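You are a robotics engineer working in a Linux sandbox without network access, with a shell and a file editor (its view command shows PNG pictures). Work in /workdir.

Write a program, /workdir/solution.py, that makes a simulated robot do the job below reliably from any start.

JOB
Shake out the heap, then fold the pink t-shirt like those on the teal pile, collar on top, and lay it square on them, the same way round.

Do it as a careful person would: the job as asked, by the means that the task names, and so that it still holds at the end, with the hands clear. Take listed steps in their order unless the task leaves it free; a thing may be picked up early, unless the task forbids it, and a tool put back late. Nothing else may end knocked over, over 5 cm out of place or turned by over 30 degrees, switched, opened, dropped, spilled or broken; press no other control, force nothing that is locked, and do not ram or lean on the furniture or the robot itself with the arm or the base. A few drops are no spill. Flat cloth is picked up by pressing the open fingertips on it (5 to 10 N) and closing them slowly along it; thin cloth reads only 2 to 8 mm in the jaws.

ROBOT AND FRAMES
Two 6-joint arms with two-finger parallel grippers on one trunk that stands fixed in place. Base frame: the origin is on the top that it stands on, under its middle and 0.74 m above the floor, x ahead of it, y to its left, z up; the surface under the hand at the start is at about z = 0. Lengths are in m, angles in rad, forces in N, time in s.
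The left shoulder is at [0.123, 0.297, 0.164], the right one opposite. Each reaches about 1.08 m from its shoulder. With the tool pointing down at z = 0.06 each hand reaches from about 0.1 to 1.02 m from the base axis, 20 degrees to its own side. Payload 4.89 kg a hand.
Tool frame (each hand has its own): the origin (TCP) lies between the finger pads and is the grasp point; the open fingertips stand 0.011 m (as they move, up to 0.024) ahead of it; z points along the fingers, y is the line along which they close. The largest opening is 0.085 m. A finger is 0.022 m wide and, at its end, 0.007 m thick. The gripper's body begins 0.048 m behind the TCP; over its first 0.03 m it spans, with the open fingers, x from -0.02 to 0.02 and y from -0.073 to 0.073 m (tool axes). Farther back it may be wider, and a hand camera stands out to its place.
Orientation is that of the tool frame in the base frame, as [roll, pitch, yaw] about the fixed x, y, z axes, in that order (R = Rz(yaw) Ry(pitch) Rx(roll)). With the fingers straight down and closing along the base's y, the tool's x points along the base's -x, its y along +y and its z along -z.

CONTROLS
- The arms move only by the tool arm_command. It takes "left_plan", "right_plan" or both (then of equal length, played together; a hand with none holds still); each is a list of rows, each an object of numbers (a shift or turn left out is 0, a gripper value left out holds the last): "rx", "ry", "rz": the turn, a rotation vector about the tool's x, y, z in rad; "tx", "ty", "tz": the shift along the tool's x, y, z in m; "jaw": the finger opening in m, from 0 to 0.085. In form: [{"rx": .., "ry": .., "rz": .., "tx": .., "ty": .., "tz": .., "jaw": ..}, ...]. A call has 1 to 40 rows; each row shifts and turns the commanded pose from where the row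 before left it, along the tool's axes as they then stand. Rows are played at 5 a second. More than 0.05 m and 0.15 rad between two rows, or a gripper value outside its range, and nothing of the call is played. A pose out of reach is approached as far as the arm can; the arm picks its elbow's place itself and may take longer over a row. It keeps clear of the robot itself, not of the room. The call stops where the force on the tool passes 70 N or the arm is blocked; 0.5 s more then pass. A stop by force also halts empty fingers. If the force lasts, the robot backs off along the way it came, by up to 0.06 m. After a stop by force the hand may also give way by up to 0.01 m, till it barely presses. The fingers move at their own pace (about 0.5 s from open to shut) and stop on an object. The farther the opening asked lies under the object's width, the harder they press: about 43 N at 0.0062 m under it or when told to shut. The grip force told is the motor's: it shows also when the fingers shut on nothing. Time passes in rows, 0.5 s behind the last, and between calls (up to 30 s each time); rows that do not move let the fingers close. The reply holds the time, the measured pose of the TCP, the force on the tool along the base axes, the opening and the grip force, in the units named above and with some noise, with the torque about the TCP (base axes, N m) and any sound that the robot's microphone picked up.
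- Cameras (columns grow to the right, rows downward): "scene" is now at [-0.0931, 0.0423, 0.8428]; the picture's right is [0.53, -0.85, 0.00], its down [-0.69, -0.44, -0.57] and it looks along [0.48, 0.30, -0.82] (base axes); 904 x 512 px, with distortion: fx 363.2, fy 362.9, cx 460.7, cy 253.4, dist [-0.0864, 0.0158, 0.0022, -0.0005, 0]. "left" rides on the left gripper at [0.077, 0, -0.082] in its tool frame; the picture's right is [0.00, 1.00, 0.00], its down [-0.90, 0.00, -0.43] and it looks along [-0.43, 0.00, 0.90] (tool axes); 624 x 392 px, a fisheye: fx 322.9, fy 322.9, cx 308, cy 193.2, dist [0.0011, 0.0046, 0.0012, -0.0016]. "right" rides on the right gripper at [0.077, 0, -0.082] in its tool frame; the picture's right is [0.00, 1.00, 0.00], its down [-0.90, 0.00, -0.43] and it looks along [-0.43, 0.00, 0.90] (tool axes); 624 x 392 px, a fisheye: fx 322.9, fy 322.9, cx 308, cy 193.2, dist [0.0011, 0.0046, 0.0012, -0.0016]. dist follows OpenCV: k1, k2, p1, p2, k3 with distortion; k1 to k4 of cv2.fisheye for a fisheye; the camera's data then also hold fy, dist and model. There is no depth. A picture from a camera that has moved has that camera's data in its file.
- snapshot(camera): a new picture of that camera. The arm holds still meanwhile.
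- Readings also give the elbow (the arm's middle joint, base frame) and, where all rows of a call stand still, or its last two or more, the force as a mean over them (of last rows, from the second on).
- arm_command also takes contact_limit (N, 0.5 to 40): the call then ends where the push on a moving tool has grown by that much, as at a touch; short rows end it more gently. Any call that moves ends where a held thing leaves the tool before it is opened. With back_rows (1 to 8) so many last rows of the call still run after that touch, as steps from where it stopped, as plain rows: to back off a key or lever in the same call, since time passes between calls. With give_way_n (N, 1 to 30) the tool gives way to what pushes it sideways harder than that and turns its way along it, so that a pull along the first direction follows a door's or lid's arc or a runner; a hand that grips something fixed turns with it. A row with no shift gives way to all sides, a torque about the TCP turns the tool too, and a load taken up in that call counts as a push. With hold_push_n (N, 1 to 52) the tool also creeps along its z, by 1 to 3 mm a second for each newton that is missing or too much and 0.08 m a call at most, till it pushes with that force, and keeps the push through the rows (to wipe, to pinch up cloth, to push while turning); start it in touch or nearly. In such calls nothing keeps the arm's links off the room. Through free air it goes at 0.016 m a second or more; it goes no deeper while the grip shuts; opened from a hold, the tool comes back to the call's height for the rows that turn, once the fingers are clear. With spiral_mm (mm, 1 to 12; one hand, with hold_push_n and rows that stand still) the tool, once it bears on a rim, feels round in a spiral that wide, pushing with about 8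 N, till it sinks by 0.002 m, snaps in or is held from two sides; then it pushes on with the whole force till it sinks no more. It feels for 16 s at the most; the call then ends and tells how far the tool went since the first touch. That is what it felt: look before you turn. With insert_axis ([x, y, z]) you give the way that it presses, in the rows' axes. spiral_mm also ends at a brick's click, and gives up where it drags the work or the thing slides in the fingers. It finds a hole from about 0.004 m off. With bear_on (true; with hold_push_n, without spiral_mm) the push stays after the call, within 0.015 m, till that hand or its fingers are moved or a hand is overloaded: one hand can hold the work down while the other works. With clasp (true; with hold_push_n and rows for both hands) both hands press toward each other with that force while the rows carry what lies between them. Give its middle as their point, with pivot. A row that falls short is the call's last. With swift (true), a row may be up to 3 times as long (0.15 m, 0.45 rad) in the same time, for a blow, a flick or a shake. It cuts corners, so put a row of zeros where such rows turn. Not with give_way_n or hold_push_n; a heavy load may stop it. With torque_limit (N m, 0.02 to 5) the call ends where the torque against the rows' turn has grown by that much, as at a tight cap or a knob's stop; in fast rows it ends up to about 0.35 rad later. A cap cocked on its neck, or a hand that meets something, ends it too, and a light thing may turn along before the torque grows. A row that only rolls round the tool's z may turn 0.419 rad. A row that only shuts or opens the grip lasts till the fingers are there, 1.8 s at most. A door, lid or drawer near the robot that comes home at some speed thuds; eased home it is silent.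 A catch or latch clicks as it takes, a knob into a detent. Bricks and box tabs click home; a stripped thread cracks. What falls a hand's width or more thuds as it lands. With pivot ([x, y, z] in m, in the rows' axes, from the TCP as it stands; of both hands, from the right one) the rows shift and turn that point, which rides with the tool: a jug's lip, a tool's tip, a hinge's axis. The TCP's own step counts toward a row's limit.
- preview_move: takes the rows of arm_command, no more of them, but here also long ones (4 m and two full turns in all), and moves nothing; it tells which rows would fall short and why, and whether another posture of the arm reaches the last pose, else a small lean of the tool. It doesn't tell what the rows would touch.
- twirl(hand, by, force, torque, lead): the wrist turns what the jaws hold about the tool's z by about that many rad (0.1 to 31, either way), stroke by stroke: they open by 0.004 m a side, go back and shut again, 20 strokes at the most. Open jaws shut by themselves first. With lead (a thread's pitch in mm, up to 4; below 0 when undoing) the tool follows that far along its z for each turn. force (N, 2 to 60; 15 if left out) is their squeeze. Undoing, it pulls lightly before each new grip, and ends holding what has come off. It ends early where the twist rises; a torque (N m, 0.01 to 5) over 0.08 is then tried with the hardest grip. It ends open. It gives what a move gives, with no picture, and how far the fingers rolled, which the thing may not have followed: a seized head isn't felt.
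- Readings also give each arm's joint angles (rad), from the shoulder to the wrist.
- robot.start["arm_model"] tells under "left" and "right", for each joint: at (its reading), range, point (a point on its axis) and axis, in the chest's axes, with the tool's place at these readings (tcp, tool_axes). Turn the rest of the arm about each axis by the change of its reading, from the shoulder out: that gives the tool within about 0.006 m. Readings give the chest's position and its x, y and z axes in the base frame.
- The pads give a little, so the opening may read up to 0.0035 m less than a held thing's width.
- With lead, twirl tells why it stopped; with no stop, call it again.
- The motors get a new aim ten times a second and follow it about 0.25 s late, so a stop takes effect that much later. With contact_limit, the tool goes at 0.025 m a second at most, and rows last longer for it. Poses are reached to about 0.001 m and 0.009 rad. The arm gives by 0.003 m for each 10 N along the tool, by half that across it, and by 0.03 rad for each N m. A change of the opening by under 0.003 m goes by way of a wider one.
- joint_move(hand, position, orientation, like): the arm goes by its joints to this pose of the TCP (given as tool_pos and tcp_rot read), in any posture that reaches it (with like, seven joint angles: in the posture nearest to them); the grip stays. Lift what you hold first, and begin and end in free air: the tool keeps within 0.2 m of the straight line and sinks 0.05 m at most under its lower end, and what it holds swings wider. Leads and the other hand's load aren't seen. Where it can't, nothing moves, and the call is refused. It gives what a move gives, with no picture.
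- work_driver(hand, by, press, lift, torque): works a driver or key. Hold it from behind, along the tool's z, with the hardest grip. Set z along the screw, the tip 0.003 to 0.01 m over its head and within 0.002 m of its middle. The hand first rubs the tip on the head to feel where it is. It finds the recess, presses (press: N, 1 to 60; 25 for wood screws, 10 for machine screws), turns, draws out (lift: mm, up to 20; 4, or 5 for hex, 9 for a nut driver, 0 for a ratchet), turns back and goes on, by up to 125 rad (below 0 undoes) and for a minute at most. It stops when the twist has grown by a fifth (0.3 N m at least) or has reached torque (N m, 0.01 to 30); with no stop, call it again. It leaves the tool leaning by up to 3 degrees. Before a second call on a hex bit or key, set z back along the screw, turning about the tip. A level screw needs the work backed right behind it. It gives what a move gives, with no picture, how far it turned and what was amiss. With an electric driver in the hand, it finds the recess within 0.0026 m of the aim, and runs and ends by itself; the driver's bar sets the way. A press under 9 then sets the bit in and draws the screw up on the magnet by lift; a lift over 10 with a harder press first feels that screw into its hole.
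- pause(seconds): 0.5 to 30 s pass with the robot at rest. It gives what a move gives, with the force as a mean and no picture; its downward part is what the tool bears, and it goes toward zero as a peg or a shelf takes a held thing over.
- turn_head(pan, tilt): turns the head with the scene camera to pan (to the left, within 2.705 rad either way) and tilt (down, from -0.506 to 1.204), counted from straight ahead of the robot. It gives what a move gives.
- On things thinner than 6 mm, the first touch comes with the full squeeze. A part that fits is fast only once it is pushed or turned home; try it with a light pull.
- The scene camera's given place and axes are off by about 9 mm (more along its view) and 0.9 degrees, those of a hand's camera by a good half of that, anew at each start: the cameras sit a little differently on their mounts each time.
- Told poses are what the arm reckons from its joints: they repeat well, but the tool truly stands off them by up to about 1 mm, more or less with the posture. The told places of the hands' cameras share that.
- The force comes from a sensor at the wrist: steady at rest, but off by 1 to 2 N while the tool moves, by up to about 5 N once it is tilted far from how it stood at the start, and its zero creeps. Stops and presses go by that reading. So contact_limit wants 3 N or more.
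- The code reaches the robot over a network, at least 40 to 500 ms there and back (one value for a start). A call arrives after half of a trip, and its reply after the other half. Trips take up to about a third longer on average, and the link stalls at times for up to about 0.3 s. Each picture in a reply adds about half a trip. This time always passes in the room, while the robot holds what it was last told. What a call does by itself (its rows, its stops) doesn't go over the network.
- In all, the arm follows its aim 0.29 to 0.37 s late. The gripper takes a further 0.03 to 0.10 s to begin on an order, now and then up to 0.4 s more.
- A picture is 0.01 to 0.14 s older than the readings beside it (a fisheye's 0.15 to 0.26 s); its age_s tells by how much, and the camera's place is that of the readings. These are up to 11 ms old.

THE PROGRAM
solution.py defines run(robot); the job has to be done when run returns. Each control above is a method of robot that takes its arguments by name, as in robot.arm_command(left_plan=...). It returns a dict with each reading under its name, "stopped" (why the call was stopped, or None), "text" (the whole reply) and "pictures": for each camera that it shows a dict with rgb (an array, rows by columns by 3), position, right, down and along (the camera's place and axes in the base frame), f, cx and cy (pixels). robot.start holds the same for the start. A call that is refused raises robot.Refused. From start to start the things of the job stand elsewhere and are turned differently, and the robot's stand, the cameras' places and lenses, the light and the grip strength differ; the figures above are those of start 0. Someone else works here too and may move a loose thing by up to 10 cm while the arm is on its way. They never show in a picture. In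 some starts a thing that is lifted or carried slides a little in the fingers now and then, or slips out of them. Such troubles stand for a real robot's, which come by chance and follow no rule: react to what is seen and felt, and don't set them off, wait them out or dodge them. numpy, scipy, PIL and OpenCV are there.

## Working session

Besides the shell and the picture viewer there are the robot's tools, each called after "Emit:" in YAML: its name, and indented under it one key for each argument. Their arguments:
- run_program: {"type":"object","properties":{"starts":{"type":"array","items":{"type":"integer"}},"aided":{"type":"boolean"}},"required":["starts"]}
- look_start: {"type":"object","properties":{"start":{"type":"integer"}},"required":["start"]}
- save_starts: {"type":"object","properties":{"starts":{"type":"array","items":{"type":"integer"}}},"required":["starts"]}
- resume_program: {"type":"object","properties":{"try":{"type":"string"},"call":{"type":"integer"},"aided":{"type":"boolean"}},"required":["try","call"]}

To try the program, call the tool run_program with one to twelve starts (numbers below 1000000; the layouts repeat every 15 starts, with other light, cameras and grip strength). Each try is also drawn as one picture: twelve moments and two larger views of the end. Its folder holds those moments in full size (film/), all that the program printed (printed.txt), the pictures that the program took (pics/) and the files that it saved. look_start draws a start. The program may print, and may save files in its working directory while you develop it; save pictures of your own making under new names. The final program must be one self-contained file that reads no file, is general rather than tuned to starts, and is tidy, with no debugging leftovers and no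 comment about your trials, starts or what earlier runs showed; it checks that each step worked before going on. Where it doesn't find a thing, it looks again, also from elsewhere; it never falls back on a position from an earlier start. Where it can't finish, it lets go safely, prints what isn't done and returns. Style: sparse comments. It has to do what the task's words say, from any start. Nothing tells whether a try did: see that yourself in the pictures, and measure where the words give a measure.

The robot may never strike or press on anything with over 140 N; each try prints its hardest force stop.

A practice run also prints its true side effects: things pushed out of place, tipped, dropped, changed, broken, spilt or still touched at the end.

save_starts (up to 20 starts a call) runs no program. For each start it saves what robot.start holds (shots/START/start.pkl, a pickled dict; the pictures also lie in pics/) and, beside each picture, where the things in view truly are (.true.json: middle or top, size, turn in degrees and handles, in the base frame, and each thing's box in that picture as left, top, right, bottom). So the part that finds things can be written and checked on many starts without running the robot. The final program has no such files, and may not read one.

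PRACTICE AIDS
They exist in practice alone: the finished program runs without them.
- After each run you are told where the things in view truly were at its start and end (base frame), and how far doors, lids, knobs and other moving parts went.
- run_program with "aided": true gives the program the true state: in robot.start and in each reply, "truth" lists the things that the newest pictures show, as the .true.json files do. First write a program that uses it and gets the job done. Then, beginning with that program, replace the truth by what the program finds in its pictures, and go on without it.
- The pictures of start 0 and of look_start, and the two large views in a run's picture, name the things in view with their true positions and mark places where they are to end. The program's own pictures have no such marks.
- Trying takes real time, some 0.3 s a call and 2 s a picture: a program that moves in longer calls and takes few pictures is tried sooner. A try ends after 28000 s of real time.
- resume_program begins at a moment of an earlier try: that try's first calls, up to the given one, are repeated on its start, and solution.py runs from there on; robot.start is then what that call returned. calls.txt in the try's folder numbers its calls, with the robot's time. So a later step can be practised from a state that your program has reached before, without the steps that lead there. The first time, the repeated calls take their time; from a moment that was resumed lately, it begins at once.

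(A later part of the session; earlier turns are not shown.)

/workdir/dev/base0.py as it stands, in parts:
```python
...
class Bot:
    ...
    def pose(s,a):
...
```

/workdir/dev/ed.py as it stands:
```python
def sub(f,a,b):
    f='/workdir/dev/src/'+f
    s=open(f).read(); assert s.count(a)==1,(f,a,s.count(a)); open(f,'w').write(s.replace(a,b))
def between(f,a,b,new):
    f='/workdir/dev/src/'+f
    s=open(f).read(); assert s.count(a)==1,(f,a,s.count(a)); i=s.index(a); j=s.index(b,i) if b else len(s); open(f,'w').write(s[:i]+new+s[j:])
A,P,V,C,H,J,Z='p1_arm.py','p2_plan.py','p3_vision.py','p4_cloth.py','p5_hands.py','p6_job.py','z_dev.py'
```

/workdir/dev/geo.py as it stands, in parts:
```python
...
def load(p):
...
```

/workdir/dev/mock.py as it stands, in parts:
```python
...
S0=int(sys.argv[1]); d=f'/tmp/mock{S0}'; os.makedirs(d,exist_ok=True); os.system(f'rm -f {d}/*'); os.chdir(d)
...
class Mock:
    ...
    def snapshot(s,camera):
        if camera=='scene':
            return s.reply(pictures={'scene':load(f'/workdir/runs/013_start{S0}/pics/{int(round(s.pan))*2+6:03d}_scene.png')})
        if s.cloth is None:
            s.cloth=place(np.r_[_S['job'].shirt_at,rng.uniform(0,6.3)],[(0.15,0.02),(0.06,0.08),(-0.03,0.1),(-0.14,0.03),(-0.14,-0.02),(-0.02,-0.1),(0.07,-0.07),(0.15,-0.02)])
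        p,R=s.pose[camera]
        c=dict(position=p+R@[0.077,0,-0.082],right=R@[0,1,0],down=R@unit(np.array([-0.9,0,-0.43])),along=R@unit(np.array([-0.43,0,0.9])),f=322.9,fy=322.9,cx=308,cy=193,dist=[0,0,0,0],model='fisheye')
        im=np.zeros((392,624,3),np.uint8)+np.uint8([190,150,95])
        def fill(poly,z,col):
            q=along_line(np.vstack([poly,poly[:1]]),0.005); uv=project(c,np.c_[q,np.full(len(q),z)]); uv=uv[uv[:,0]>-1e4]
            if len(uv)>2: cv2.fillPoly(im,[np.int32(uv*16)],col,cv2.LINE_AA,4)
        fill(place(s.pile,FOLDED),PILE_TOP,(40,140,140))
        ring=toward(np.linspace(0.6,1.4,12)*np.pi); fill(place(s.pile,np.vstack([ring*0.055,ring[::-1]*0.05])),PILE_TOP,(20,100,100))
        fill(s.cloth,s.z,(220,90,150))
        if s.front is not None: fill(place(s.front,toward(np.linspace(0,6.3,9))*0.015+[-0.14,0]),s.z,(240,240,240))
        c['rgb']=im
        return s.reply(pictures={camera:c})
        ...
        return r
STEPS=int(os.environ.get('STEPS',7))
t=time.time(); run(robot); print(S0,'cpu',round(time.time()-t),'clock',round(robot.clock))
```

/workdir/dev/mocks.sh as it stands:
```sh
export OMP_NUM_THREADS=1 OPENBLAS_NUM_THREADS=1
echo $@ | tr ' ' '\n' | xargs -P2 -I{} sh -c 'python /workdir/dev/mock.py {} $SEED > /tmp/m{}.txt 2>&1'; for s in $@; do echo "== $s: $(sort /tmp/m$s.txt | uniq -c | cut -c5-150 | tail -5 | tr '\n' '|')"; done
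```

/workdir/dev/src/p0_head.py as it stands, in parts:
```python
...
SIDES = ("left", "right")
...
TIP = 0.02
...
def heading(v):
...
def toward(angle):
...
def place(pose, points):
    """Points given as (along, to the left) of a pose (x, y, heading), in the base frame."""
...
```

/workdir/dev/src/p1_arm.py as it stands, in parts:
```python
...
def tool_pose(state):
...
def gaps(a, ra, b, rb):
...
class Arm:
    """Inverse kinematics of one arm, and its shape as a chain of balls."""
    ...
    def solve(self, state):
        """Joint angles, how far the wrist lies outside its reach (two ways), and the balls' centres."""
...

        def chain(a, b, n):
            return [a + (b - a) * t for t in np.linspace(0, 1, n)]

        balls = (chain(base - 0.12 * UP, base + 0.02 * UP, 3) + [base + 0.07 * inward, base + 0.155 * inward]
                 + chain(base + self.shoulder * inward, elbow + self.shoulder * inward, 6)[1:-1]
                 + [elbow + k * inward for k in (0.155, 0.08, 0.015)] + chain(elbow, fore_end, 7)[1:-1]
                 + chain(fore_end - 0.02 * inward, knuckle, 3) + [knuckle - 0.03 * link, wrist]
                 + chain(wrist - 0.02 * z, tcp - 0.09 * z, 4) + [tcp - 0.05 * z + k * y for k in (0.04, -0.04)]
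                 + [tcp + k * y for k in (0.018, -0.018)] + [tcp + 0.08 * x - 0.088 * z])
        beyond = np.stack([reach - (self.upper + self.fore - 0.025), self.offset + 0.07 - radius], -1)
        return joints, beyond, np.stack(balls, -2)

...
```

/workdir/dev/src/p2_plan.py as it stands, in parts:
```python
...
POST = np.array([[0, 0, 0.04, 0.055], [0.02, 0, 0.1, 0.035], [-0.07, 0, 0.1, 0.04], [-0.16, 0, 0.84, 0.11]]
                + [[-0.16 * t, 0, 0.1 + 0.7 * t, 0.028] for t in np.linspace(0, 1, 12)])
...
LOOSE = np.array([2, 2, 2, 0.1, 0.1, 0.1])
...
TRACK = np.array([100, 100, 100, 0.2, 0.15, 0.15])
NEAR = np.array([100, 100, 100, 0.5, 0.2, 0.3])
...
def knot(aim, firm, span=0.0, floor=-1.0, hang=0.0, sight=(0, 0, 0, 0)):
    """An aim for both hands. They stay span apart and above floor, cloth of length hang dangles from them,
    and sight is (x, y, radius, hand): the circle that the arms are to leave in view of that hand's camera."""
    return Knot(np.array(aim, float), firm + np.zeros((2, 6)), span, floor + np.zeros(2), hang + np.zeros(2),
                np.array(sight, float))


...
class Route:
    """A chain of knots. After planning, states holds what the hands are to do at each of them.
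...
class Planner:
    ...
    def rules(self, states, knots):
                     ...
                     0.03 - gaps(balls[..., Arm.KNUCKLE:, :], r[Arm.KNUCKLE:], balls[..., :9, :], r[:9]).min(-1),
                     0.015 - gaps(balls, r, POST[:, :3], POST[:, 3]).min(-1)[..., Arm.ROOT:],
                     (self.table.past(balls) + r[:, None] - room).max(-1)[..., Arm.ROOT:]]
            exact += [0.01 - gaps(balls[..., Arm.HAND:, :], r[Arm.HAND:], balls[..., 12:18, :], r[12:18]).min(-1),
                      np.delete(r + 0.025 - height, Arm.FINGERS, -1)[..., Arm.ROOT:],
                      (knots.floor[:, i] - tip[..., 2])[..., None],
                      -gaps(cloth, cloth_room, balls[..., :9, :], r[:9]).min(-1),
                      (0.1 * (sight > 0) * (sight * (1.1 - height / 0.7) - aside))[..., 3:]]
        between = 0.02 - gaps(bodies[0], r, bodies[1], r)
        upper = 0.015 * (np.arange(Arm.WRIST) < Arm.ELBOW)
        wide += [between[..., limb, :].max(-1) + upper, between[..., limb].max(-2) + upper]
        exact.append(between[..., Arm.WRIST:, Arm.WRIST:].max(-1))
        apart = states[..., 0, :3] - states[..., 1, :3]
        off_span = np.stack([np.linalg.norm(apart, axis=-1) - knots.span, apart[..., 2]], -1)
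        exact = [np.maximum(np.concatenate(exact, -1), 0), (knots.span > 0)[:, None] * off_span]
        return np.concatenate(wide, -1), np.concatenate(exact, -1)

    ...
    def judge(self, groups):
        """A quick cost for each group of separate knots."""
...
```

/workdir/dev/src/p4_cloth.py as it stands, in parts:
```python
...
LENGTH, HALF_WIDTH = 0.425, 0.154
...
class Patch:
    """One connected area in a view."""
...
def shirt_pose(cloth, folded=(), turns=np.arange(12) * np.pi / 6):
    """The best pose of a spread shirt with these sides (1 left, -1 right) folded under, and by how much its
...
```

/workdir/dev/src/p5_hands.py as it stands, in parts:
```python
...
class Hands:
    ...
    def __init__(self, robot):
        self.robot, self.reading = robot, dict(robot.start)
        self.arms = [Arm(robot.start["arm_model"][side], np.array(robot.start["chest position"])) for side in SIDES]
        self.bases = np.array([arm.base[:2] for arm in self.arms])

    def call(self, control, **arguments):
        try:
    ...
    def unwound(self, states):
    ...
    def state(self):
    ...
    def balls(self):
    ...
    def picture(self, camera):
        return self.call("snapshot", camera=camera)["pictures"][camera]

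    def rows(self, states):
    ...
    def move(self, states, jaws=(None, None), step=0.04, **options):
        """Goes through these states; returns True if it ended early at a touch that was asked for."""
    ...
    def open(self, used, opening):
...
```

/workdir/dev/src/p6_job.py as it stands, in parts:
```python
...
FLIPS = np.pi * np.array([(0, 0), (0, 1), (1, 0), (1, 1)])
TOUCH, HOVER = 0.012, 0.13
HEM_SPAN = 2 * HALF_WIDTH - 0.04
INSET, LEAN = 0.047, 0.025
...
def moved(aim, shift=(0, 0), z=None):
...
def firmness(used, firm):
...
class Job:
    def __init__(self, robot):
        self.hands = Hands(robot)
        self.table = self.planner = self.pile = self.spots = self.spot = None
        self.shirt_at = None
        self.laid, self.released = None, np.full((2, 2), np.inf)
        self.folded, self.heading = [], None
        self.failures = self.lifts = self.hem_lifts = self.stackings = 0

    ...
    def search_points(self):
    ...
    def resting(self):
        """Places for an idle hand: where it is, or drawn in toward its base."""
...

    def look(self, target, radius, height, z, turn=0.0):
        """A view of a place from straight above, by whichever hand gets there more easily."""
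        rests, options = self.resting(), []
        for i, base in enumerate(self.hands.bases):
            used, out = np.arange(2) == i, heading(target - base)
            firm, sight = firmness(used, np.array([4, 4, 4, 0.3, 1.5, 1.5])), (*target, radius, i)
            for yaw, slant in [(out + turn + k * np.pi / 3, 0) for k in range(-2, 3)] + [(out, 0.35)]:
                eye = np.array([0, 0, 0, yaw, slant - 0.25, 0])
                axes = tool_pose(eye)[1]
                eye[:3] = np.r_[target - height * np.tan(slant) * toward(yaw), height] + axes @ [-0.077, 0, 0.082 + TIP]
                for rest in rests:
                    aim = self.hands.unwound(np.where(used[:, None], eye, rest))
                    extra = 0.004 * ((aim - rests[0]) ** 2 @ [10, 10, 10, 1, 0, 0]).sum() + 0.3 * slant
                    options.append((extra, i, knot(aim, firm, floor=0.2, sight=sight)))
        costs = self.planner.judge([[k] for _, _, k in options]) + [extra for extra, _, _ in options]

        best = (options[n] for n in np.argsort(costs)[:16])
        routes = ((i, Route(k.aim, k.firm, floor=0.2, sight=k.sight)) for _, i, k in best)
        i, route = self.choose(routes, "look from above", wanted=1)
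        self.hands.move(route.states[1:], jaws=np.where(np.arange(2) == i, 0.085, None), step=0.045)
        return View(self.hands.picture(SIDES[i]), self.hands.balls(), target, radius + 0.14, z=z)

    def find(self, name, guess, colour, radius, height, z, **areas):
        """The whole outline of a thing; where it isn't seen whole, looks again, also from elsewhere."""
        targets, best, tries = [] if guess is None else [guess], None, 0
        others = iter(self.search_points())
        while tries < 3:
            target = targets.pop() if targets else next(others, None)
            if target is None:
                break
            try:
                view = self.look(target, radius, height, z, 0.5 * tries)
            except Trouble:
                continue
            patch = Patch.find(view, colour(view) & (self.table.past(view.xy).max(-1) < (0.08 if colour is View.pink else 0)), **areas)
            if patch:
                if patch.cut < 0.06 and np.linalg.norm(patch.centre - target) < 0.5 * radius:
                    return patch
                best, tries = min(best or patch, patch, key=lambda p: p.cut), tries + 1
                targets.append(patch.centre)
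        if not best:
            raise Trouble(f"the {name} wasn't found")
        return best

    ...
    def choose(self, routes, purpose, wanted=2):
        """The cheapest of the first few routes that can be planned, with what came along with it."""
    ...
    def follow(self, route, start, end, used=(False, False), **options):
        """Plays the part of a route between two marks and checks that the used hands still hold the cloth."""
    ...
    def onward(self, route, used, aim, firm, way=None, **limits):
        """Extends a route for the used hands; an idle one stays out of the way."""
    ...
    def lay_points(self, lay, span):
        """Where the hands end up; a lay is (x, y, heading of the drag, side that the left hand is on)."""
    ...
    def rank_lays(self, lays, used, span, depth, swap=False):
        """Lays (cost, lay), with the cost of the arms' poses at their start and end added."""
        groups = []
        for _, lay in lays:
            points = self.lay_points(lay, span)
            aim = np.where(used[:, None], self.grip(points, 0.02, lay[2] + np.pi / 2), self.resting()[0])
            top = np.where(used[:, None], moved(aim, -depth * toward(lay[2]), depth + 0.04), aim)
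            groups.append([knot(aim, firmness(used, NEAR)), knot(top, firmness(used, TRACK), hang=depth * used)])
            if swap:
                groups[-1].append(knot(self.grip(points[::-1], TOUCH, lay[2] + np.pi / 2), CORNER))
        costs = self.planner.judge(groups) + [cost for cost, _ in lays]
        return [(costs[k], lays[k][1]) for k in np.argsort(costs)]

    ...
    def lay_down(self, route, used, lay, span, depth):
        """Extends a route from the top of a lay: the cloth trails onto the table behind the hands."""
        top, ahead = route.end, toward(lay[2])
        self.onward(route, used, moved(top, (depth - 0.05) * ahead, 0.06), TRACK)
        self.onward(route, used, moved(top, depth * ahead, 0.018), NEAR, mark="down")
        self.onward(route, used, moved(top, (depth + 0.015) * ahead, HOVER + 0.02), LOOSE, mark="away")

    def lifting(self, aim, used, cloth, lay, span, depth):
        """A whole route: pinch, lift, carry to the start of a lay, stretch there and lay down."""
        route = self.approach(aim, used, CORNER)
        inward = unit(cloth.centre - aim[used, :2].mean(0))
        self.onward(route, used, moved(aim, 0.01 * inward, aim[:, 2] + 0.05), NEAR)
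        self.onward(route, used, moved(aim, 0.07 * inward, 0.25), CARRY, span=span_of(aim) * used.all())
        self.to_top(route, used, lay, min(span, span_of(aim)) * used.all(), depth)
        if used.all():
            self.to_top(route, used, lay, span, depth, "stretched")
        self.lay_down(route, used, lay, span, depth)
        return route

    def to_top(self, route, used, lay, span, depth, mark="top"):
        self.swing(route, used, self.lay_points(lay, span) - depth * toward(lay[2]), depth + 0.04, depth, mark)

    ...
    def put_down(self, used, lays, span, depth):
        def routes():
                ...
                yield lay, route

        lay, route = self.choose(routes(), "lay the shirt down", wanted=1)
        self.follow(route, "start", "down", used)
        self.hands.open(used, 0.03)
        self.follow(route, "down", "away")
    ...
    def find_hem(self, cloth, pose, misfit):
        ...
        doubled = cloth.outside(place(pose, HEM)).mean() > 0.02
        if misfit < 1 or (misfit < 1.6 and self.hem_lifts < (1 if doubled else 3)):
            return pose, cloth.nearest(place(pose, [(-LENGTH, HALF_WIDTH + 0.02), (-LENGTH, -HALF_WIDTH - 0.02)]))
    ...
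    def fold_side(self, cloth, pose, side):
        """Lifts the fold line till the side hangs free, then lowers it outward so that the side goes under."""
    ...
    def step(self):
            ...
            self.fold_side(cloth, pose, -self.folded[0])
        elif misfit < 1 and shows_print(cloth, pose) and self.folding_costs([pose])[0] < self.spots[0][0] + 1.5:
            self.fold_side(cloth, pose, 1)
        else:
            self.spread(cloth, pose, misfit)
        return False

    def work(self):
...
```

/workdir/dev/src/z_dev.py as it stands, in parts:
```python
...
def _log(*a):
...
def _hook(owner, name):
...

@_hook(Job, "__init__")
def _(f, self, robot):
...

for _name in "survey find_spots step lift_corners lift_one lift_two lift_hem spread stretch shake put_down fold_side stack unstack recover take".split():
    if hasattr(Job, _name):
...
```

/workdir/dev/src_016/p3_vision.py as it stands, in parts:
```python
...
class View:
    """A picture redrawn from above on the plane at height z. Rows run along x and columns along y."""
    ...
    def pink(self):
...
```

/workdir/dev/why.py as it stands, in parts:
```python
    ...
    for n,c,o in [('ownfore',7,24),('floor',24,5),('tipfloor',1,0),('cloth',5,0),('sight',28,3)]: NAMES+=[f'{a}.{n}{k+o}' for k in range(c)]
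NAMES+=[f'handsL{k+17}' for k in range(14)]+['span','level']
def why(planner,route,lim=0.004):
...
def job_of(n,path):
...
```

View /tmp/a.png

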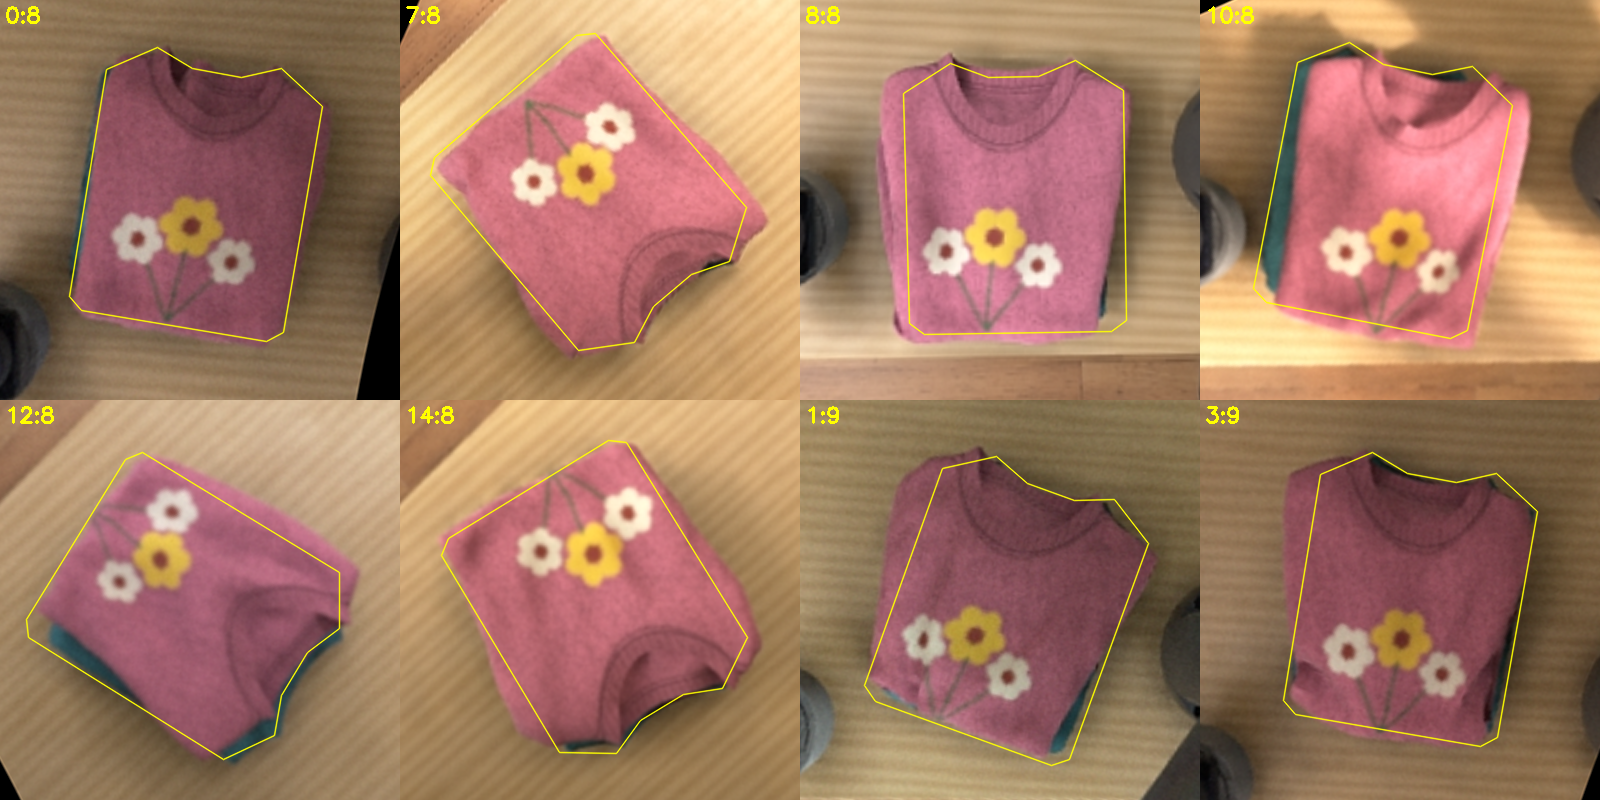

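View /workdir/runs/020_start7/film.png

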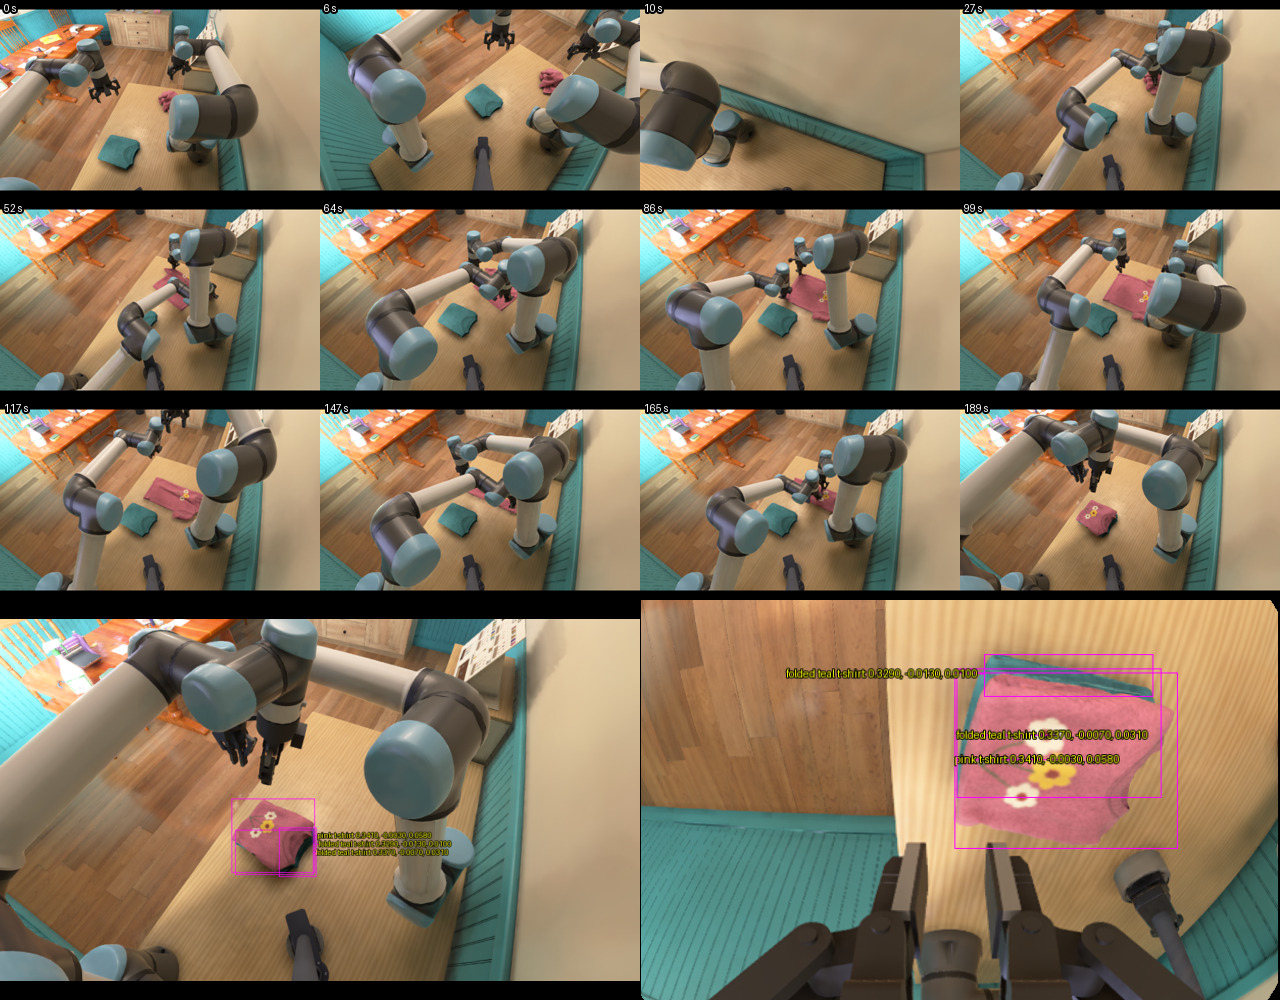

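```bash
cd /workdir/dev; cp -r src src_020; cat > t.py <<'E'
from ed import *
sub(A,"""                 + chain(wrist - 0.02 * z, tcp - 0.09 * z, 4) + [tcp - 0.05 * z + k * y for k in (0.04, -0.04)]
                 + [tcp + k * y for k in (0.018, -0.018)] + [tcp + 0.08 * x - 0.088 * z])""",
"""                 + chain(wrist - 0.02 * z, tcp - 0.15 * z, 3) + [tcp - 0.017 * x - 0.099 * z]
                 + [tcp - 0.055 * z + k * y for k in (0.042, -0.042)] + [tcp + k * y for k in (0.018, -0.018)]
                 + [tcp + 0.078 * x - 0.096 * z])""")
sub(P,"""        between = 0.02 - gaps(bodies[0], r, bodies[1], r)
        upper = 0.015 * (np.arange(Arm.WRIST) < Arm.ELBOW)
        wide += [between[..., limb, :].max(-1) + upper, between[..., limb].max(-2) + upper]
        exact.append(between[..., Arm.WRIST:, Arm.WRIST:].max(-1))
""","""        between = gaps(bodies[0], r, bodies[1], r)
        margin, empty = 0.02 + 0.015 * (np.arange(Arm.WRIST) < Arm.ELBOW), knots.floor.max(-1, keepdims=True) > 0.1
        wide += [margin - between[..., limb, :].min(-1), margin - between[..., limb].min(-2)]
        exact += [0.012 - between[..., Arm.WRIST:, Arm.WRIST:].min(-1),
                  0.12 * empty * (0.06 - between[..., Arm.ELBOW:, :].min(-1))]
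""")
sub(P,'''They stay span apart and above floor, cloth of length hang dangles from them,
    and sight is (x, y, radius, hand): the circle that the arms are to leave in view of that hand's camera."""''',
'''They stay span apart, empty ones stay above floor, cloth of length hang dangles from them,
    and sight is (x, y, radius, hand): the circle that the arms are to leave in view of that hand's camera."""''')
# camera offsets
sub(H,"""        self.bases = np.array([arm.base[:2] for arm in self.arms])
""","""        self.bases = np.array([arm.base[:2] for arm in self.arms])
        self.camera_errors = np.zeros((2, 2))
""")
sub(H,"""        return self.call("snapshot", camera=camera)["pictures"][camera]
""","""        picture = dict(self.call("snapshot", camera=camera)["pictures"][camera])
        if camera in SIDES:
            i = SIDES.index(camera)
            picture["position"] = picture["position"] - np.r_[self.level_axes(i) @ self.camera_errors[i], 0]
        return picture

    def level_axes(self, i):
        return tool_pose(self.state[i])[1][:2, :2]
""")
between(J,"    def look(self, target","            try:\n                view = self.look",'''    def look(self, target, radius, height, z, turns, eyes=(0, 1)):
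        """A view of a place from straight above, by whichever hand and turn gets there most easily."""
        rests, options = self.resting(), []
        for i in eyes:
            used, out = np.arange(2) == i, heading(target - self.hands.bases[i])
            firm, sight = firmness(used, np.array([4, 4, 4, 0.3, 1.5, 1.5])), (*target, radius, i)
            for yaw, slant in [(out + turn, 0) for turn in turns] + [(out, 0.35)]:
                eye = np.array([0, 0, 0, yaw, slant - 0.25, 0])
                axes = tool_pose(eye)[1]
                eye[:3] = np.r_[target - height * np.tan(slant) * toward(yaw), height] + axes @ [-0.077, 0, 0.082 + TIP]
                for rest in rests:
                    aim = self.hands.unwound(np.where(used[:, None], eye, rest))
                    extra = 0.004 * ((aim - rests[0]) ** 2 @ [10, 10, 10, 1, 0, 0]).sum() + 0.5 * slant
                    options.append((extra, i, knot(aim, firm, floor=0.2, sight=sight)))
        costs = self.planner.judge([[k] for _, _, k in options]) + [extra for extra, _, _ in options]
        best = (options[n] for n in np.argsort(costs)[:16])
        routes = ((i, Route(k.aim, k.firm, floor=0.2, sight=k.sight)) for _, i, k in best)
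        i, route = self.choose(routes, "look from above", wanted=1)
        self.hands.move(route.states[1:], jaws=(0.03, 0.03), step=0.045)
        self.hands.open(np.arange(2) == i, 0.085)
        return View(self.hands.picture(SIDES[i]), self.hands.balls(), target, radius + 0.14, z=z)

    def calibrate(self, pose):
        """Sees the flat shirt with each hand turned two ways; its seeming shift tells that camera's error."""
        self.calibrated = True
        for i in range(2):
            places, axes = [], []
            for side in (-1, 1):
                with contextlib.suppress(NoWay):
                    view = self.look(self.shirt_at, 0.26, 0.6, 0.006, side * np.array([1.0, 1.4]), [i])
                    cloth = Patch.find(view, view.pink())
                    if cloth and cloth.cut < 0.15:
                        places.append(place(shirt_pose(cloth, turns=pose[2:])[0], [-LENGTH / 2, 0]))
                        axes.append(self.hands.level_axes(i))
            if len(places) == 2 and np.linalg.norm(places[0] - places[1]) < 0.025:
                turn = axes[0] - axes[1]
                self.hands.camera_errors[i] = np.linalg.solve(turn.T @ turn + 0.15 * np.eye(2), (places[0] - places[1]) @ turn)

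    def find(self, name, guess, colour, radius, height, z, **areas):
        """The whole outline of a thing; where it isn't seen whole, looks again, also from elsewhere."""
        targets, best, tries = [] if guess is None else [guess], None, 0
        others = iter(self.search_points())
        while tries < 3:
            target = targets.pop() if targets else next(others, None)
            if target is None:
                break
''')
sub(J,"""                view = self.look(target, radius, height, z, 0.5 * tries)
            except Trouble:
""","""                view = self.look(target, radius, height, z, 0.5 * tries + np.arange(-2, 3) * np.pi / 3)
            except NoWay:
""")
sub(J,"""        self.folded, self.heading = [], None
""","""        self.folded, self.heading, self.calibrated = [], None, False
""")
sub(J,"""< self.spots[0][0] + 1.5:
            self.fold_side(cloth, pose, 1)
""","""< self.spots[0][0] + 1.5:
            if self.calibrated:
                self.fold_side(cloth, pose, 1)
            else:
                self.calibrate(pose)
""")
# lay
between(J,"        top, ahead = route.end, toward(lay[2])\n","    def lifting",'''        top, ahead = route.end, toward(lay[2])
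        self.onward(route, used, moved(top, 0.012 * ahead, depth - 0.025), TRACK)
        self.onward(route, used, moved(top, (depth + DRAG - 0.055) * ahead, 0.05), TRACK)
        self.onward(route, used, moved(top, (depth + DRAG) * ahead, 0.018), NEAR, mark="down")
        self.onward(route, used, moved(top, (depth + DRAG + 0.015) * ahead, HOVER + 0.02), LOOSE, mark="away")

''')
sub(J,"self.lay_points(lay, span) - depth * toward(lay[2]), depth + 0.04, depth, mark)","self.lay_points(lay, span) - (depth + DRAG) * toward(lay[2]), depth + 0.04, depth, mark)")
sub(J,"moved(aim, -depth * toward(lay[2]), depth + 0.04)","moved(aim, -(depth + DRAG) * toward(lay[2]), depth + 0.04)")
sub(J,"TOUCH, HOVER = 0.012, 0.13\n","TOUCH, HOVER, DRAG = 0.012, 0.13, 0.025\n")
sub(J,"""        self.follow(route, "start", "down", used)
        self.hands.open(used, 0.03)""","""        self.follow(route, "start", "top", used)
        self.hands.call("pause", seconds=2.0)
        self.follow(route, "top", "down", used, step=0.03)
        self.hands.open(used, 0.03)""")
sub(J,"self.hem_lifts < (1 if doubled else 3)","self.hem_lifts < (2 if doubled else 3)")
sub(Z,'"survey find_spots step','"survey calibrate find_spots step')
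sub(Z,'''@_hook(Job, "__init__")''','''@_hook(Job, "calibrate")
def _(f, self, *a):
    f(self, *a)
    _log("camera errors", self.hands.camera_errors * 1000)


@_hook(Job, "__init__")''')
E
python t.py; sed -i "s/NAMES+=\[f'handsL{k+17}' for k in range(14)\]+/NAMES+=[f'handsL{k+17}' for k in range(14)]+[f'roomL{k+12}' for k in range(19)]+/" why.py
for n in 6 9 13; do ls -d /workdir/runs/*_start$n | tr '\n' ' '; grep -h "< pile_pose" /workdir/runs/0{19,20}_start$n/log.txt 2>/dev/null | head -1; done; ls /workdir/runs/020_start9/pics | head -20 | tr '\n' ' '
```

```text
/workdir/runs/004_start6 /workdir/runs/005_start6 /workdir/runs/006_start6 /workdir/runs/007_start6 /workdir/runs/008_start6 /workdir/runs/009_start6 /workdir/runs/010_start6 /workdir/runs/011_start6 /workdir/runs/012_start6 /workdir/runs/019_start6 [ 13   18.4]   < pile_pose ([0.27, -0.206, 0.065], 0.0018) cpu 0.1
/workdir/runs/019_start9 /workdir/runs/020_start9 [ 13   15.1]   < pile_pose ([0.204, -0.187, 0.159], 0.0016) cpu 0.1
/workdir/runs/020_start13 [ 13   13.1]   < pile_pose ([0.188, -0.202, 6.057], 0.0022) cpu 0.1
000_left.json 000_left.png 000_right.json 000_right.png 000_scene.json 000_scene.png 002_scene.json 002_scene.png 004_scene.json 004_scene.png 006_scene.json 006_scene.png 008_scene.json 008_scene.png 010_scene.json 010_scene.png 014_right.json 014_right.png 019_left.json 019_left.png 
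```

```bash
cd /workdir/dev; grep -c "camera_errors" src/*.py; grep -n "DRAG" src/p6_job.py | cut -c1-120; python - <<'E'
import numpy as np,re
s=open('mock.py').read()
if '13:(' not in s:
    P={6:(0.27,-0.206,0.065),9:(0.204,-0.187,0.159),13:(0.188,-0.202,6.057-2*np.pi)}
    add=''.join(f'{k}:({x-0.108*np.cos(t):.3f},{y-0.108*np.sin(t):.3f},{t:.3f}),' for k,(x,y,t) in P.items())
    s=s.replace('PILES={','PILES={'+add)
    s=s.replace("load(f'/workdir/runs/013_start{S0}/pics/","load(f'/workdir/runs/{ {6:\"019\",9:\"020\",13:\"020\"}.get(S0,\"013\")}_start{S0}/pics/")
    s=s.replace("os.environ.get('STEPS',7)","os.environ.get('STEPS',8)")
    open('mock.py','w').write(s)
E
grep -n "PILES=\|runs/" mock.py | cut -c1-220; time WHY=1 STEPS=9 sh mocks.sh 0 1 2 3 4 5 6 7 8 9 10 11 12 13 14
```

```text
src/p0_head.py:0
src/p1_arm.py:0
src/p2_plan.py:0
src/p3_vision.py:0
src/p4_cloth.py:0
src/p5_hands.py:2
src/p6_job.py:1
src/z_dev.py:1
5:TOUCH, HOVER, DRAG = 0.012, 0.13, 0.025
313:            top = np.where(used[:, None], moved(aim, -(depth + DRAG) * toward(lay[2]), depth + 0.04), aim)
331:        self.onward(route, used, moved(top, (depth + DRAG - 0.055) * ahead, 0.05), TRACK)
332:        self.onward(route, used, moved(top, (depth + DRAG) * ahead, 0.018), NEAR, mark="down")
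333:        self.onward(route, used, moved(top, (depth + DRAG + 0.015) * ahead, HOVER + 0.02), LOOSE, mark="away")
348:        self.swing(route, used, self.lay_points(lay, span) - (depth + DRAG) * toward(lay[2]), depth + 0.04, depth, m
7:PILES={6:(0.162,-0.213,0.065),9:(0.097,-0.204,0.159),13:(0.083,-0.178,-0.226),5:(-0.02,-0.19,0),8:(0.02,-0.19,0),1:(0.11,-0.225,-0.35),0:(0.11,-0.15,-0.2),10:(0.035,-0.175,-0.2),2:(0.055,-0.2,0),3:(0.16,-0.21,-0.1),4:(
27:            return s.reply(pictures={'scene':load(f'/workdir/runs/{ {6:"019",9:"020",13:"020"}.get(S0,"013")}_start{S0}/pics/{int(round(s.pan))*2+6:03d}_scene.png')})
== 0:   1 0 cpu 20 clock 178|  1 The shirt lies folded on the pile.|
== 1:   1 1 cpu 27 clock 174|  1 The shirt lies folded on the pile.|
== 2:   1 2 cpu 29 clock 168|  1 The shirt lies folded on the pile.|
== 3:   1 3 cpu 21 clock 176|  1 The shirt lies folded on the pile.|
== 4:   1 4 cpu 20 clock 170|  1 The shirt lies folded on the pile.|
== 5:   1 5 cpu 34 clock 170|  1 The shirt lies folded on the pile.|
== 6:   1 6 cpu 19 clock 176|  1 The shirt lies folded on the pile.|
== 7:   1 7 cpu 27 clock 177|  1 The shirt lies folded on the pile.|
== 8:   1 8 cpu 22 clock 164|  1 The shirt lies folded on the pile.|
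== 9:   1 9 cpu 23 clock 173|  1 The shirt lies folded on the pile.|
== 10:   1 10 cpu 27 clock 170|  1 The shirt lies folded on the pile.|
== 11:   1 11 cpu 24 clock 181|  1 The shirt lies folded on the pile.|
== 12:   1 12 cpu 45 clock 177|  1 The shirt lies folded on the pile.|  1 Trying again: the arms have no way to carry the shirt to the pile|
== 13:   1 13 cpu 18 clock 170|  1 The shirt lies folded on the pile.|
== 14:   1 14 cpu 17 clock 181|  1 The shirt lies folded on the pile.|
real	3m15.533s
user	6m11.478s
sys	0m6.067s
```

```bash
cd /workdir/dev; for n in 0 1 2 3 4 5 6 7 8 9 10 11 12 13 14; do echo "$n $(grep -h 'carry the shirt to the pile' /tmp/mock$n/log.txt | grep -v '!' | cut -c14-130 | sed 's/carry the shirt to the pile//' | tr '\n' ' ') $(grep 'camera err' /tmp/mock$n/log.txt | cut -c28-)"; done; sed -n '/> stack/,/no way/p' /tmp/mock12/log.txt | head -14 | cut -c1-260; echo; grep -n "stack" /workdir/runs/020_start9/log.txt | head -3 | cut -c1-200; ls /workdir/runs/020_start9/job*; grep -n "preview says" /workdir/runs/020_start9/log.txt | tail -8 | cut -c1-220
```

```text
0     chose  (None, Route(24 cost 0.554 strain 0.0040)) failed 6 cpu 2.5  ors [[0.023, -0.184], [0.089, -0.04]]
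1     chose  (None, Route(29 cost 1.127 strain 0.0062)) failed 8 cpu 9.2  ors [[0.055, -0.035], [0.019, -0.062]]
2     chose  (None, Route(22 cost 0.750 strain 0.0035)) failed 10 cpu 11.5  ors [[-0.139, 0.148], [0.048, 0.009]]
3     chose  (None, Route(23 cost 2.231 strain 0.0075)) failed 6 cpu 3.0  ors [[-0.009, -0.034], [0.051, 0.014]]
4     chose  (None, Route(24 cost 0.824 strain 0.0020)) failed 4 cpu 1.6  ors [[-0.101, 0.051], [0.056, 0.026]]
5     chose  (None, Route(22 cost 0.910 strain 0.0056)) failed 13 cpu 15.4  ors [[0.025, 0.02], [0.084, 0.014]]
6     chose  (None, Route(23 cost 0.641 strain 0.0015)) failed 2 cpu 2.2  ors [[0.037, 0.034], [0.025, -0.006]]
7     chose  (None, Route(26 cost 0.693 strain 0.0061)) failed 9 cpu 3.8  ors [[0.006, 0.0], [-0.049, -0.117]]
8     chose  (None, Route(23 cost 0.821 strain 0.0039)) failed 7 cpu 6.8  ors [[0.012, -0.17], [0.018, -0.015]]
9     chose  (None, Route(25 cost 0.863 strain 0.0036)) failed 14 cpu 7.0  ors [[-0.118, 0.017], [0.117, 0.018]]
10     chose  (None, Route(23 cost 0.720 strain 0.0042)) failed 12 cpu 10.7  ors [[0.017, -0.036], [-0.103, -0.166]]
11     chose  (None, Route(23 cost 0.610 strain 0.0022)) failed 12 cpu 6.2  ors [[0.064, -0.179], [0.033, -0.153]]
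12     no way  failed 12 cpu 22.9     chose  (None, Route(34 cost 0.850 strain 0.0074)) failed 5 cpu 2.5  ors [[0.001, -0.0], [-0.067, -0.149]]
13     chose  (None, Route(23 cost 0.603 strain 0.0018)) failed 4 cpu 1.5  ors [[0.087, -0.124], [0.035, -0.056]]
14     chose  (None, Route(24 cost 0.694 strain 0.0021)) failed 4 cpu 1.5  ors [[-0.038, -0.241], [-0.111, -0.068]]
[110  137.9]   > stack Patch(area 0.0750 at [0.476, -0.305] cut 0.000) [0.392, -0.102, 1.963]
[110  137.9]     WHY () cost 0.60 strain 0.019 jump 0.46 [7.5:handsL25=0.014] [12.5:handsL25=0.023] n 30 {'start': 0, None: 27, 'pinch': 3, 'top': 21, 'down': 26, 'away': 29}
[110  137.9]     WHY (0,) cost 0.71 strain 0.019 jump 0.49 [16.5:handsL25=0.023] n 36 {'start': 0, None: 33, 'pinch': 3, 'top': 27, 'down': 32, 'away': 35}
[110  137.9]     WHY () cost 42.21 strain 0.091 jump 1.47 [1:handsL22=0.011] [2:handsL19=0.055] [3:handsL19=0.056] [6:handsL27=0.017] [7:handsL27=0.010] [8:handsL27=0.014] [17:handsL27=0.019] [18:handsL30=0.004] [19:handsL27=0.019] [20:handsL30=0.010] [24:hand
[110  137.9]     WHY (0,) cost 40.55 strain 0.098 jump 1.30 [1:handsL22=0.005] [2:handsL19=0.056] [3:handsL19=0.056] [6:handsL22=0.009] [8:handsL27=0.013] [16:handsL20=0.004] [17:handsL27=0.017] [18:handsL30=0.004] [19:handsL27=0.008] [20:handsL30=0.013] [28:h
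[110  137.9]     WHY () cost 5.71 strain 0.031 jump 0.97 [0:handsL30=0.017] [1:handsL30=0.004] [2:handsL30=0.020] [3:handsL30=0.021] [4:handsL30=0.004] [5:handsL30=0.011] [6:handsL30=0.011] [7:handsL30=0.007] [8:handsL30=0.008] [9:handsL30=0.007] [10:handsL30=
[110  137.9]     WHY (0,) cost 5.71 strain 0.031 jump 0.97 [0:handsL30=0.017] [1:handsL30=0.004] [2:handsL30=0.020] [3:handsL30=0.021] [4:handsL30=0.004] [5:handsL30=0.011] [6:handsL30=0.011] [7:handsL30=0.007] [8:handsL30=0.008] [9:handsL30=0.007] [10:handsL3
[110  137.9]     WHY () cost 1.42 strain 0.035 jump 1.04 [2:R.wall11=0.005] [16:handsL30=0.004] [17:handsL30=0.006] [28:L.joint5=0.004][10.5:handsL30=0.039] [15.5:L.wall17=0.016] n 34 {'start': 0, None: 31, 'pinch': 4, 'top': 25, 'down': 30, 'away': 33}
[110  137.9]     WHY (0,) cost 1.52 strain 0.039 jump 1.00 [18:handsL30=0.006] [34:L.joint5=0.011][11.5:handsL30=0.043] [17.5:L.wall17=0.016] n 40 {'start': 0, None: 37, 'pinch': 4, 'top': 31, 'down': 36, 'away': 39}
[110  137.9]     WHY (3,) cost 1.00 strain 0.014 jump 0.47 [29:handsL19=0.007] [34:handsL26=0.005] [35:handsL26=0.005][26.5:handsL20=0.018] n 58 {'start': 0, None: 55, 'pinch': 3, 'top': 49, 'down': 54, 'away': 57}
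[110  137.9]     WHY (3,) cost 3.55 strain 0.036 jump 0.91 [2:handsL30=0.020] [3:handsL30=0.021] [5:handsL30=0.010] [6:handsL30=0.008] [8:handsL27=0.012] [15:L.joint5=0.004] [16:handsL30=0.014] [17:L.joint5=0.005] [18:handsL30=0.004] [20:L.wall17=0.008] [21:L.
[110  137.9]     WHY (3,) cost 1.83 strain 0.028 jump 1.00 [14:L.wall17=0.009] [24:handsL20=0.006] [27:handsL30=0.006][14.5:handsL30=0.032] [26.5:L.wall17=0.019] [28.5:handsL30=0.013] n 57 {'start': 0, None: 54, 'pinch': 4, 'top': 48, 'down': 53, 'away': 56}
[110  137.9]     WHY (3,) cost 14.99 strain 0.029 jump 0.99 [2:L.joint5=0.015] [3:L.joint5=0.015] [4:R.joint5=0.005] [18:span=0.004][2.5:L.joint5=0.015] [12.5:handsL26=0.033] [19.5:handsL30=0.017] [24.5:handsL30=0.014] n 29 {'start': 0, None: 26, 'pinch': 3, '
[110  137.9]     no way carry the shirt to the pile failed 12 cpu 22.9

281:[194  361.8]   > stack Patch(area 0.0733 at [0.371, 0.164] cut 0.000) [0.523, 0.316, 0.779]
287:[202  361.8]   ! stack NoWay('the arms have no way to carry the shirt to the pile')
301:[210  375.2]   > stack Patch(area 0.0733 at [0.371, 0.164] cut 0.000) [0.523, 0.316, 0.777]
/workdir/runs/020_start9/job014.pkl
/workdir/runs/020_start9/job032.pkl
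/workdir/runs/020_start9/job052.pkl
/workdir/runs/020_start9/job070.pkl
/workdir/runs/020_start9/job088.pkl
/workdir/runs/020_start9/job106.pkl
/workdir/runs/020_start9/job126.pkl
/workdir/runs/020_start9/job144.pkl
/workdir/runs/020_start9/job162.pkl
/workdir/runs/020_start9/job175.pkl
/workdir/runs/020_start9/job188.pkl
/workdir/runs/020_start9/job204.pkl
/workdir/runs/020_start9/job224.pkl
306:[220  375.2]     preview says short right hand would fall short: row 25, 26, 27, 28, 29, 30, 31 (row 25: the arm would meet the robot's body; short by 0.014 m and 0.07 rad; another posture of the arm reaches the last
307:[222  375.2]     preview says short right hand would fall short: row 34, 35, 36, 37, 38, 39, 40 (row 34: the arm would meet the robot's body; short by 0.014 m and 0.07 rad; another posture of the arm reaches the last
324:[232  388.3]     preview says short right hand would fall short: row 26, 27, 28, 29 (row 26: the arm would meet the robot's body; short by 0.055 m and 0.122 rad; another posture of the arm reaches the last pose)
325:[234  388.3]     preview says short right hand would fall short: row 35, 36, 37, 38 (row 35: the arm would meet the robot's body; short by 0.055 m and 0.122 rad; another posture of the arm reaches the last pose)
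326:[236  388.3]     preview says short right hand would fall short: row 26, 27, 28, 29 (row 26: the arm would meet the robot's body; short by 0.055 m and 0.122 rad; another posture of the arm reaches the last pose)
327:[238  388.3]     preview says short right hand would fall short: row 35, 36, 37, 38 (row 35: the arm would meet the robot's body; short by 0.055 m and 0.122 rad; another posture of the arm reaches the last pose)
328:[240  388.3]     preview says short right hand would fall short: row 25, 26, 27, 28, 29, 30, 31 (row 25: the arm would meet the robot's body; short by 0.016 m and 0.07 rad; another posture of the arm reaches the last
329:[242  388.3]     preview says short right hand would fall short: row 34, 35, 36, 37, 38, 39, 40 (row 34: the arm would meet the robot's body; short by 0.016 m and 0.07 rad; another posture of the arm reaches the last
```

```bash
cd /workdir/dev; cat > t.py <<'E'
from why import *
j=job_of(9,'/workdir/runs/020_start9/job204.pkl')
print(j.pile)
for n,rows in ((220,(23,24,25,27,30,31,32)),(232,(24,25,26,27,29,30))):
    st=pickle.load(open(f'/workdir/runs/020_start9/short{n:03d}.pkl','rb'))
    idx=np.unique(np.linspace(1,len(st)-1,40).round().astype(int))
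    for r in rows:
        if r>len(idx): continue
        s=st[idx[r-1]]; q,_,b=j.hands.arms[1].solve(s[1])
        g=gaps(b,Arm.RADII,POST[:,:3],POST[:,3]); g[:5]=1; k=np.unravel_index(g.argmin(),g.shape)
        g2=gaps(b[12:],Arm.RADII[12:],b[:9],Arm.RADII[:9]); g2[:3]=1; k2=np.unravel_index(g2.argmin(),g2.shape)
        print(n,r,s[1],'q',q,'post',k,g.min().round(3),'own',k2[0]+12,k2[1],g2.min().round(3))
E
python t.py | sed 's/np.int64//g'; grep -h "preview says" /workdir/runs/0{16,19,20}*/log.txt | sed 's/.*(row [0-9]*: //; s/; short.*//' | sort | uniq -c
```

```text
[ 0.21  -0.185  0.158]
220 23 [ 0.217 -0.225  0.235 -1.394 -0.334 -0.088] q [-0.103 -0.804  2.271  1.283  1.277  1.249] post ((9), (10)) 0.181 own 29 4 0.071
220 24 [ 0.175 -0.232  0.193 -1.385 -0.245 -0.182] q [ 0.007 -0.837  2.366  1.302  1.367  1.346] post ((5), (6)) 0.204 own 29 4 0.029
220 25 [ 0.153 -0.236  0.172 -1.328 -0.094 -0.138] q [ 0.232 -0.858  2.424  1.426  1.479  1.547] post ((30), (6)) 0.203 own 29 4 0.034
220 27 [ 0.089 -0.246  0.108 -1.407  0.134  0.125] q [ 0.896 -0.905  2.633  1.732  1.753  2.294] post ((30), (5)) 0.128 own 27 4 0.028
220 30 [-0.011 -0.255  0.137 -1.211  0.303  0.139] q [ 1.563 -0.639  2.461  1.588  1.809  2.78 ] post ((30), (6)) 0.111 own 27 4 0.073
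220 31 [-0.017 -0.256  0.193 -1.186  0.339  0.107] q [ 1.577 -0.632  2.309  1.399  1.794  2.776] post ((30), (7)) 0.108 own 29 3 0.083
232 24 [ 0.175 -0.23   0.193  1.728  0.052  0.05 ] q [ 0.289 -0.84   2.384  1.501  1.513 -1.441] post ((5), (6)) 0.226 own 26 4 0.066
232 25 [ 0.131 -0.235  0.15   1.728 -0.023  0.004] q [ 0.498 -0.919  2.512  1.581  1.591 -1.23 ] post ((25), (6)) 0.196 own 26 4 0.03
232 26 [ 0.088 -0.24   0.108  1.759 -0.115 -0.11 ] q [ 0.885 -0.899  2.632  1.743  1.73  -0.881] post ((25), (6)) 0.16 own 26 4 0.029
232 27 [ 0.028 -0.248  0.068  1.858 -0.29  -0.304] q [ 1.542 -0.544  2.657  1.933  1.949 -0.327] post ((22), (8)) 0.127 own 30 3 0.032
232 29 [-0.009 -0.254  0.135  1.74  -0.291 -0.298] q [ 1.671 -0.577  2.456  1.61   1.888 -0.07 ] post ((22), (9)) 0.122 own 30 3 0.069
232 30 [-0.011 -0.256  0.189  1.703 -0.311 -0.261] q [ 1.632 -0.612  2.319  1.415  1.853 -0.07 ] post ((22), (10)) 0.113 own 28 3 0.087
     73 the arm would meet the other arm
     24 the arm would meet the robot's body
```

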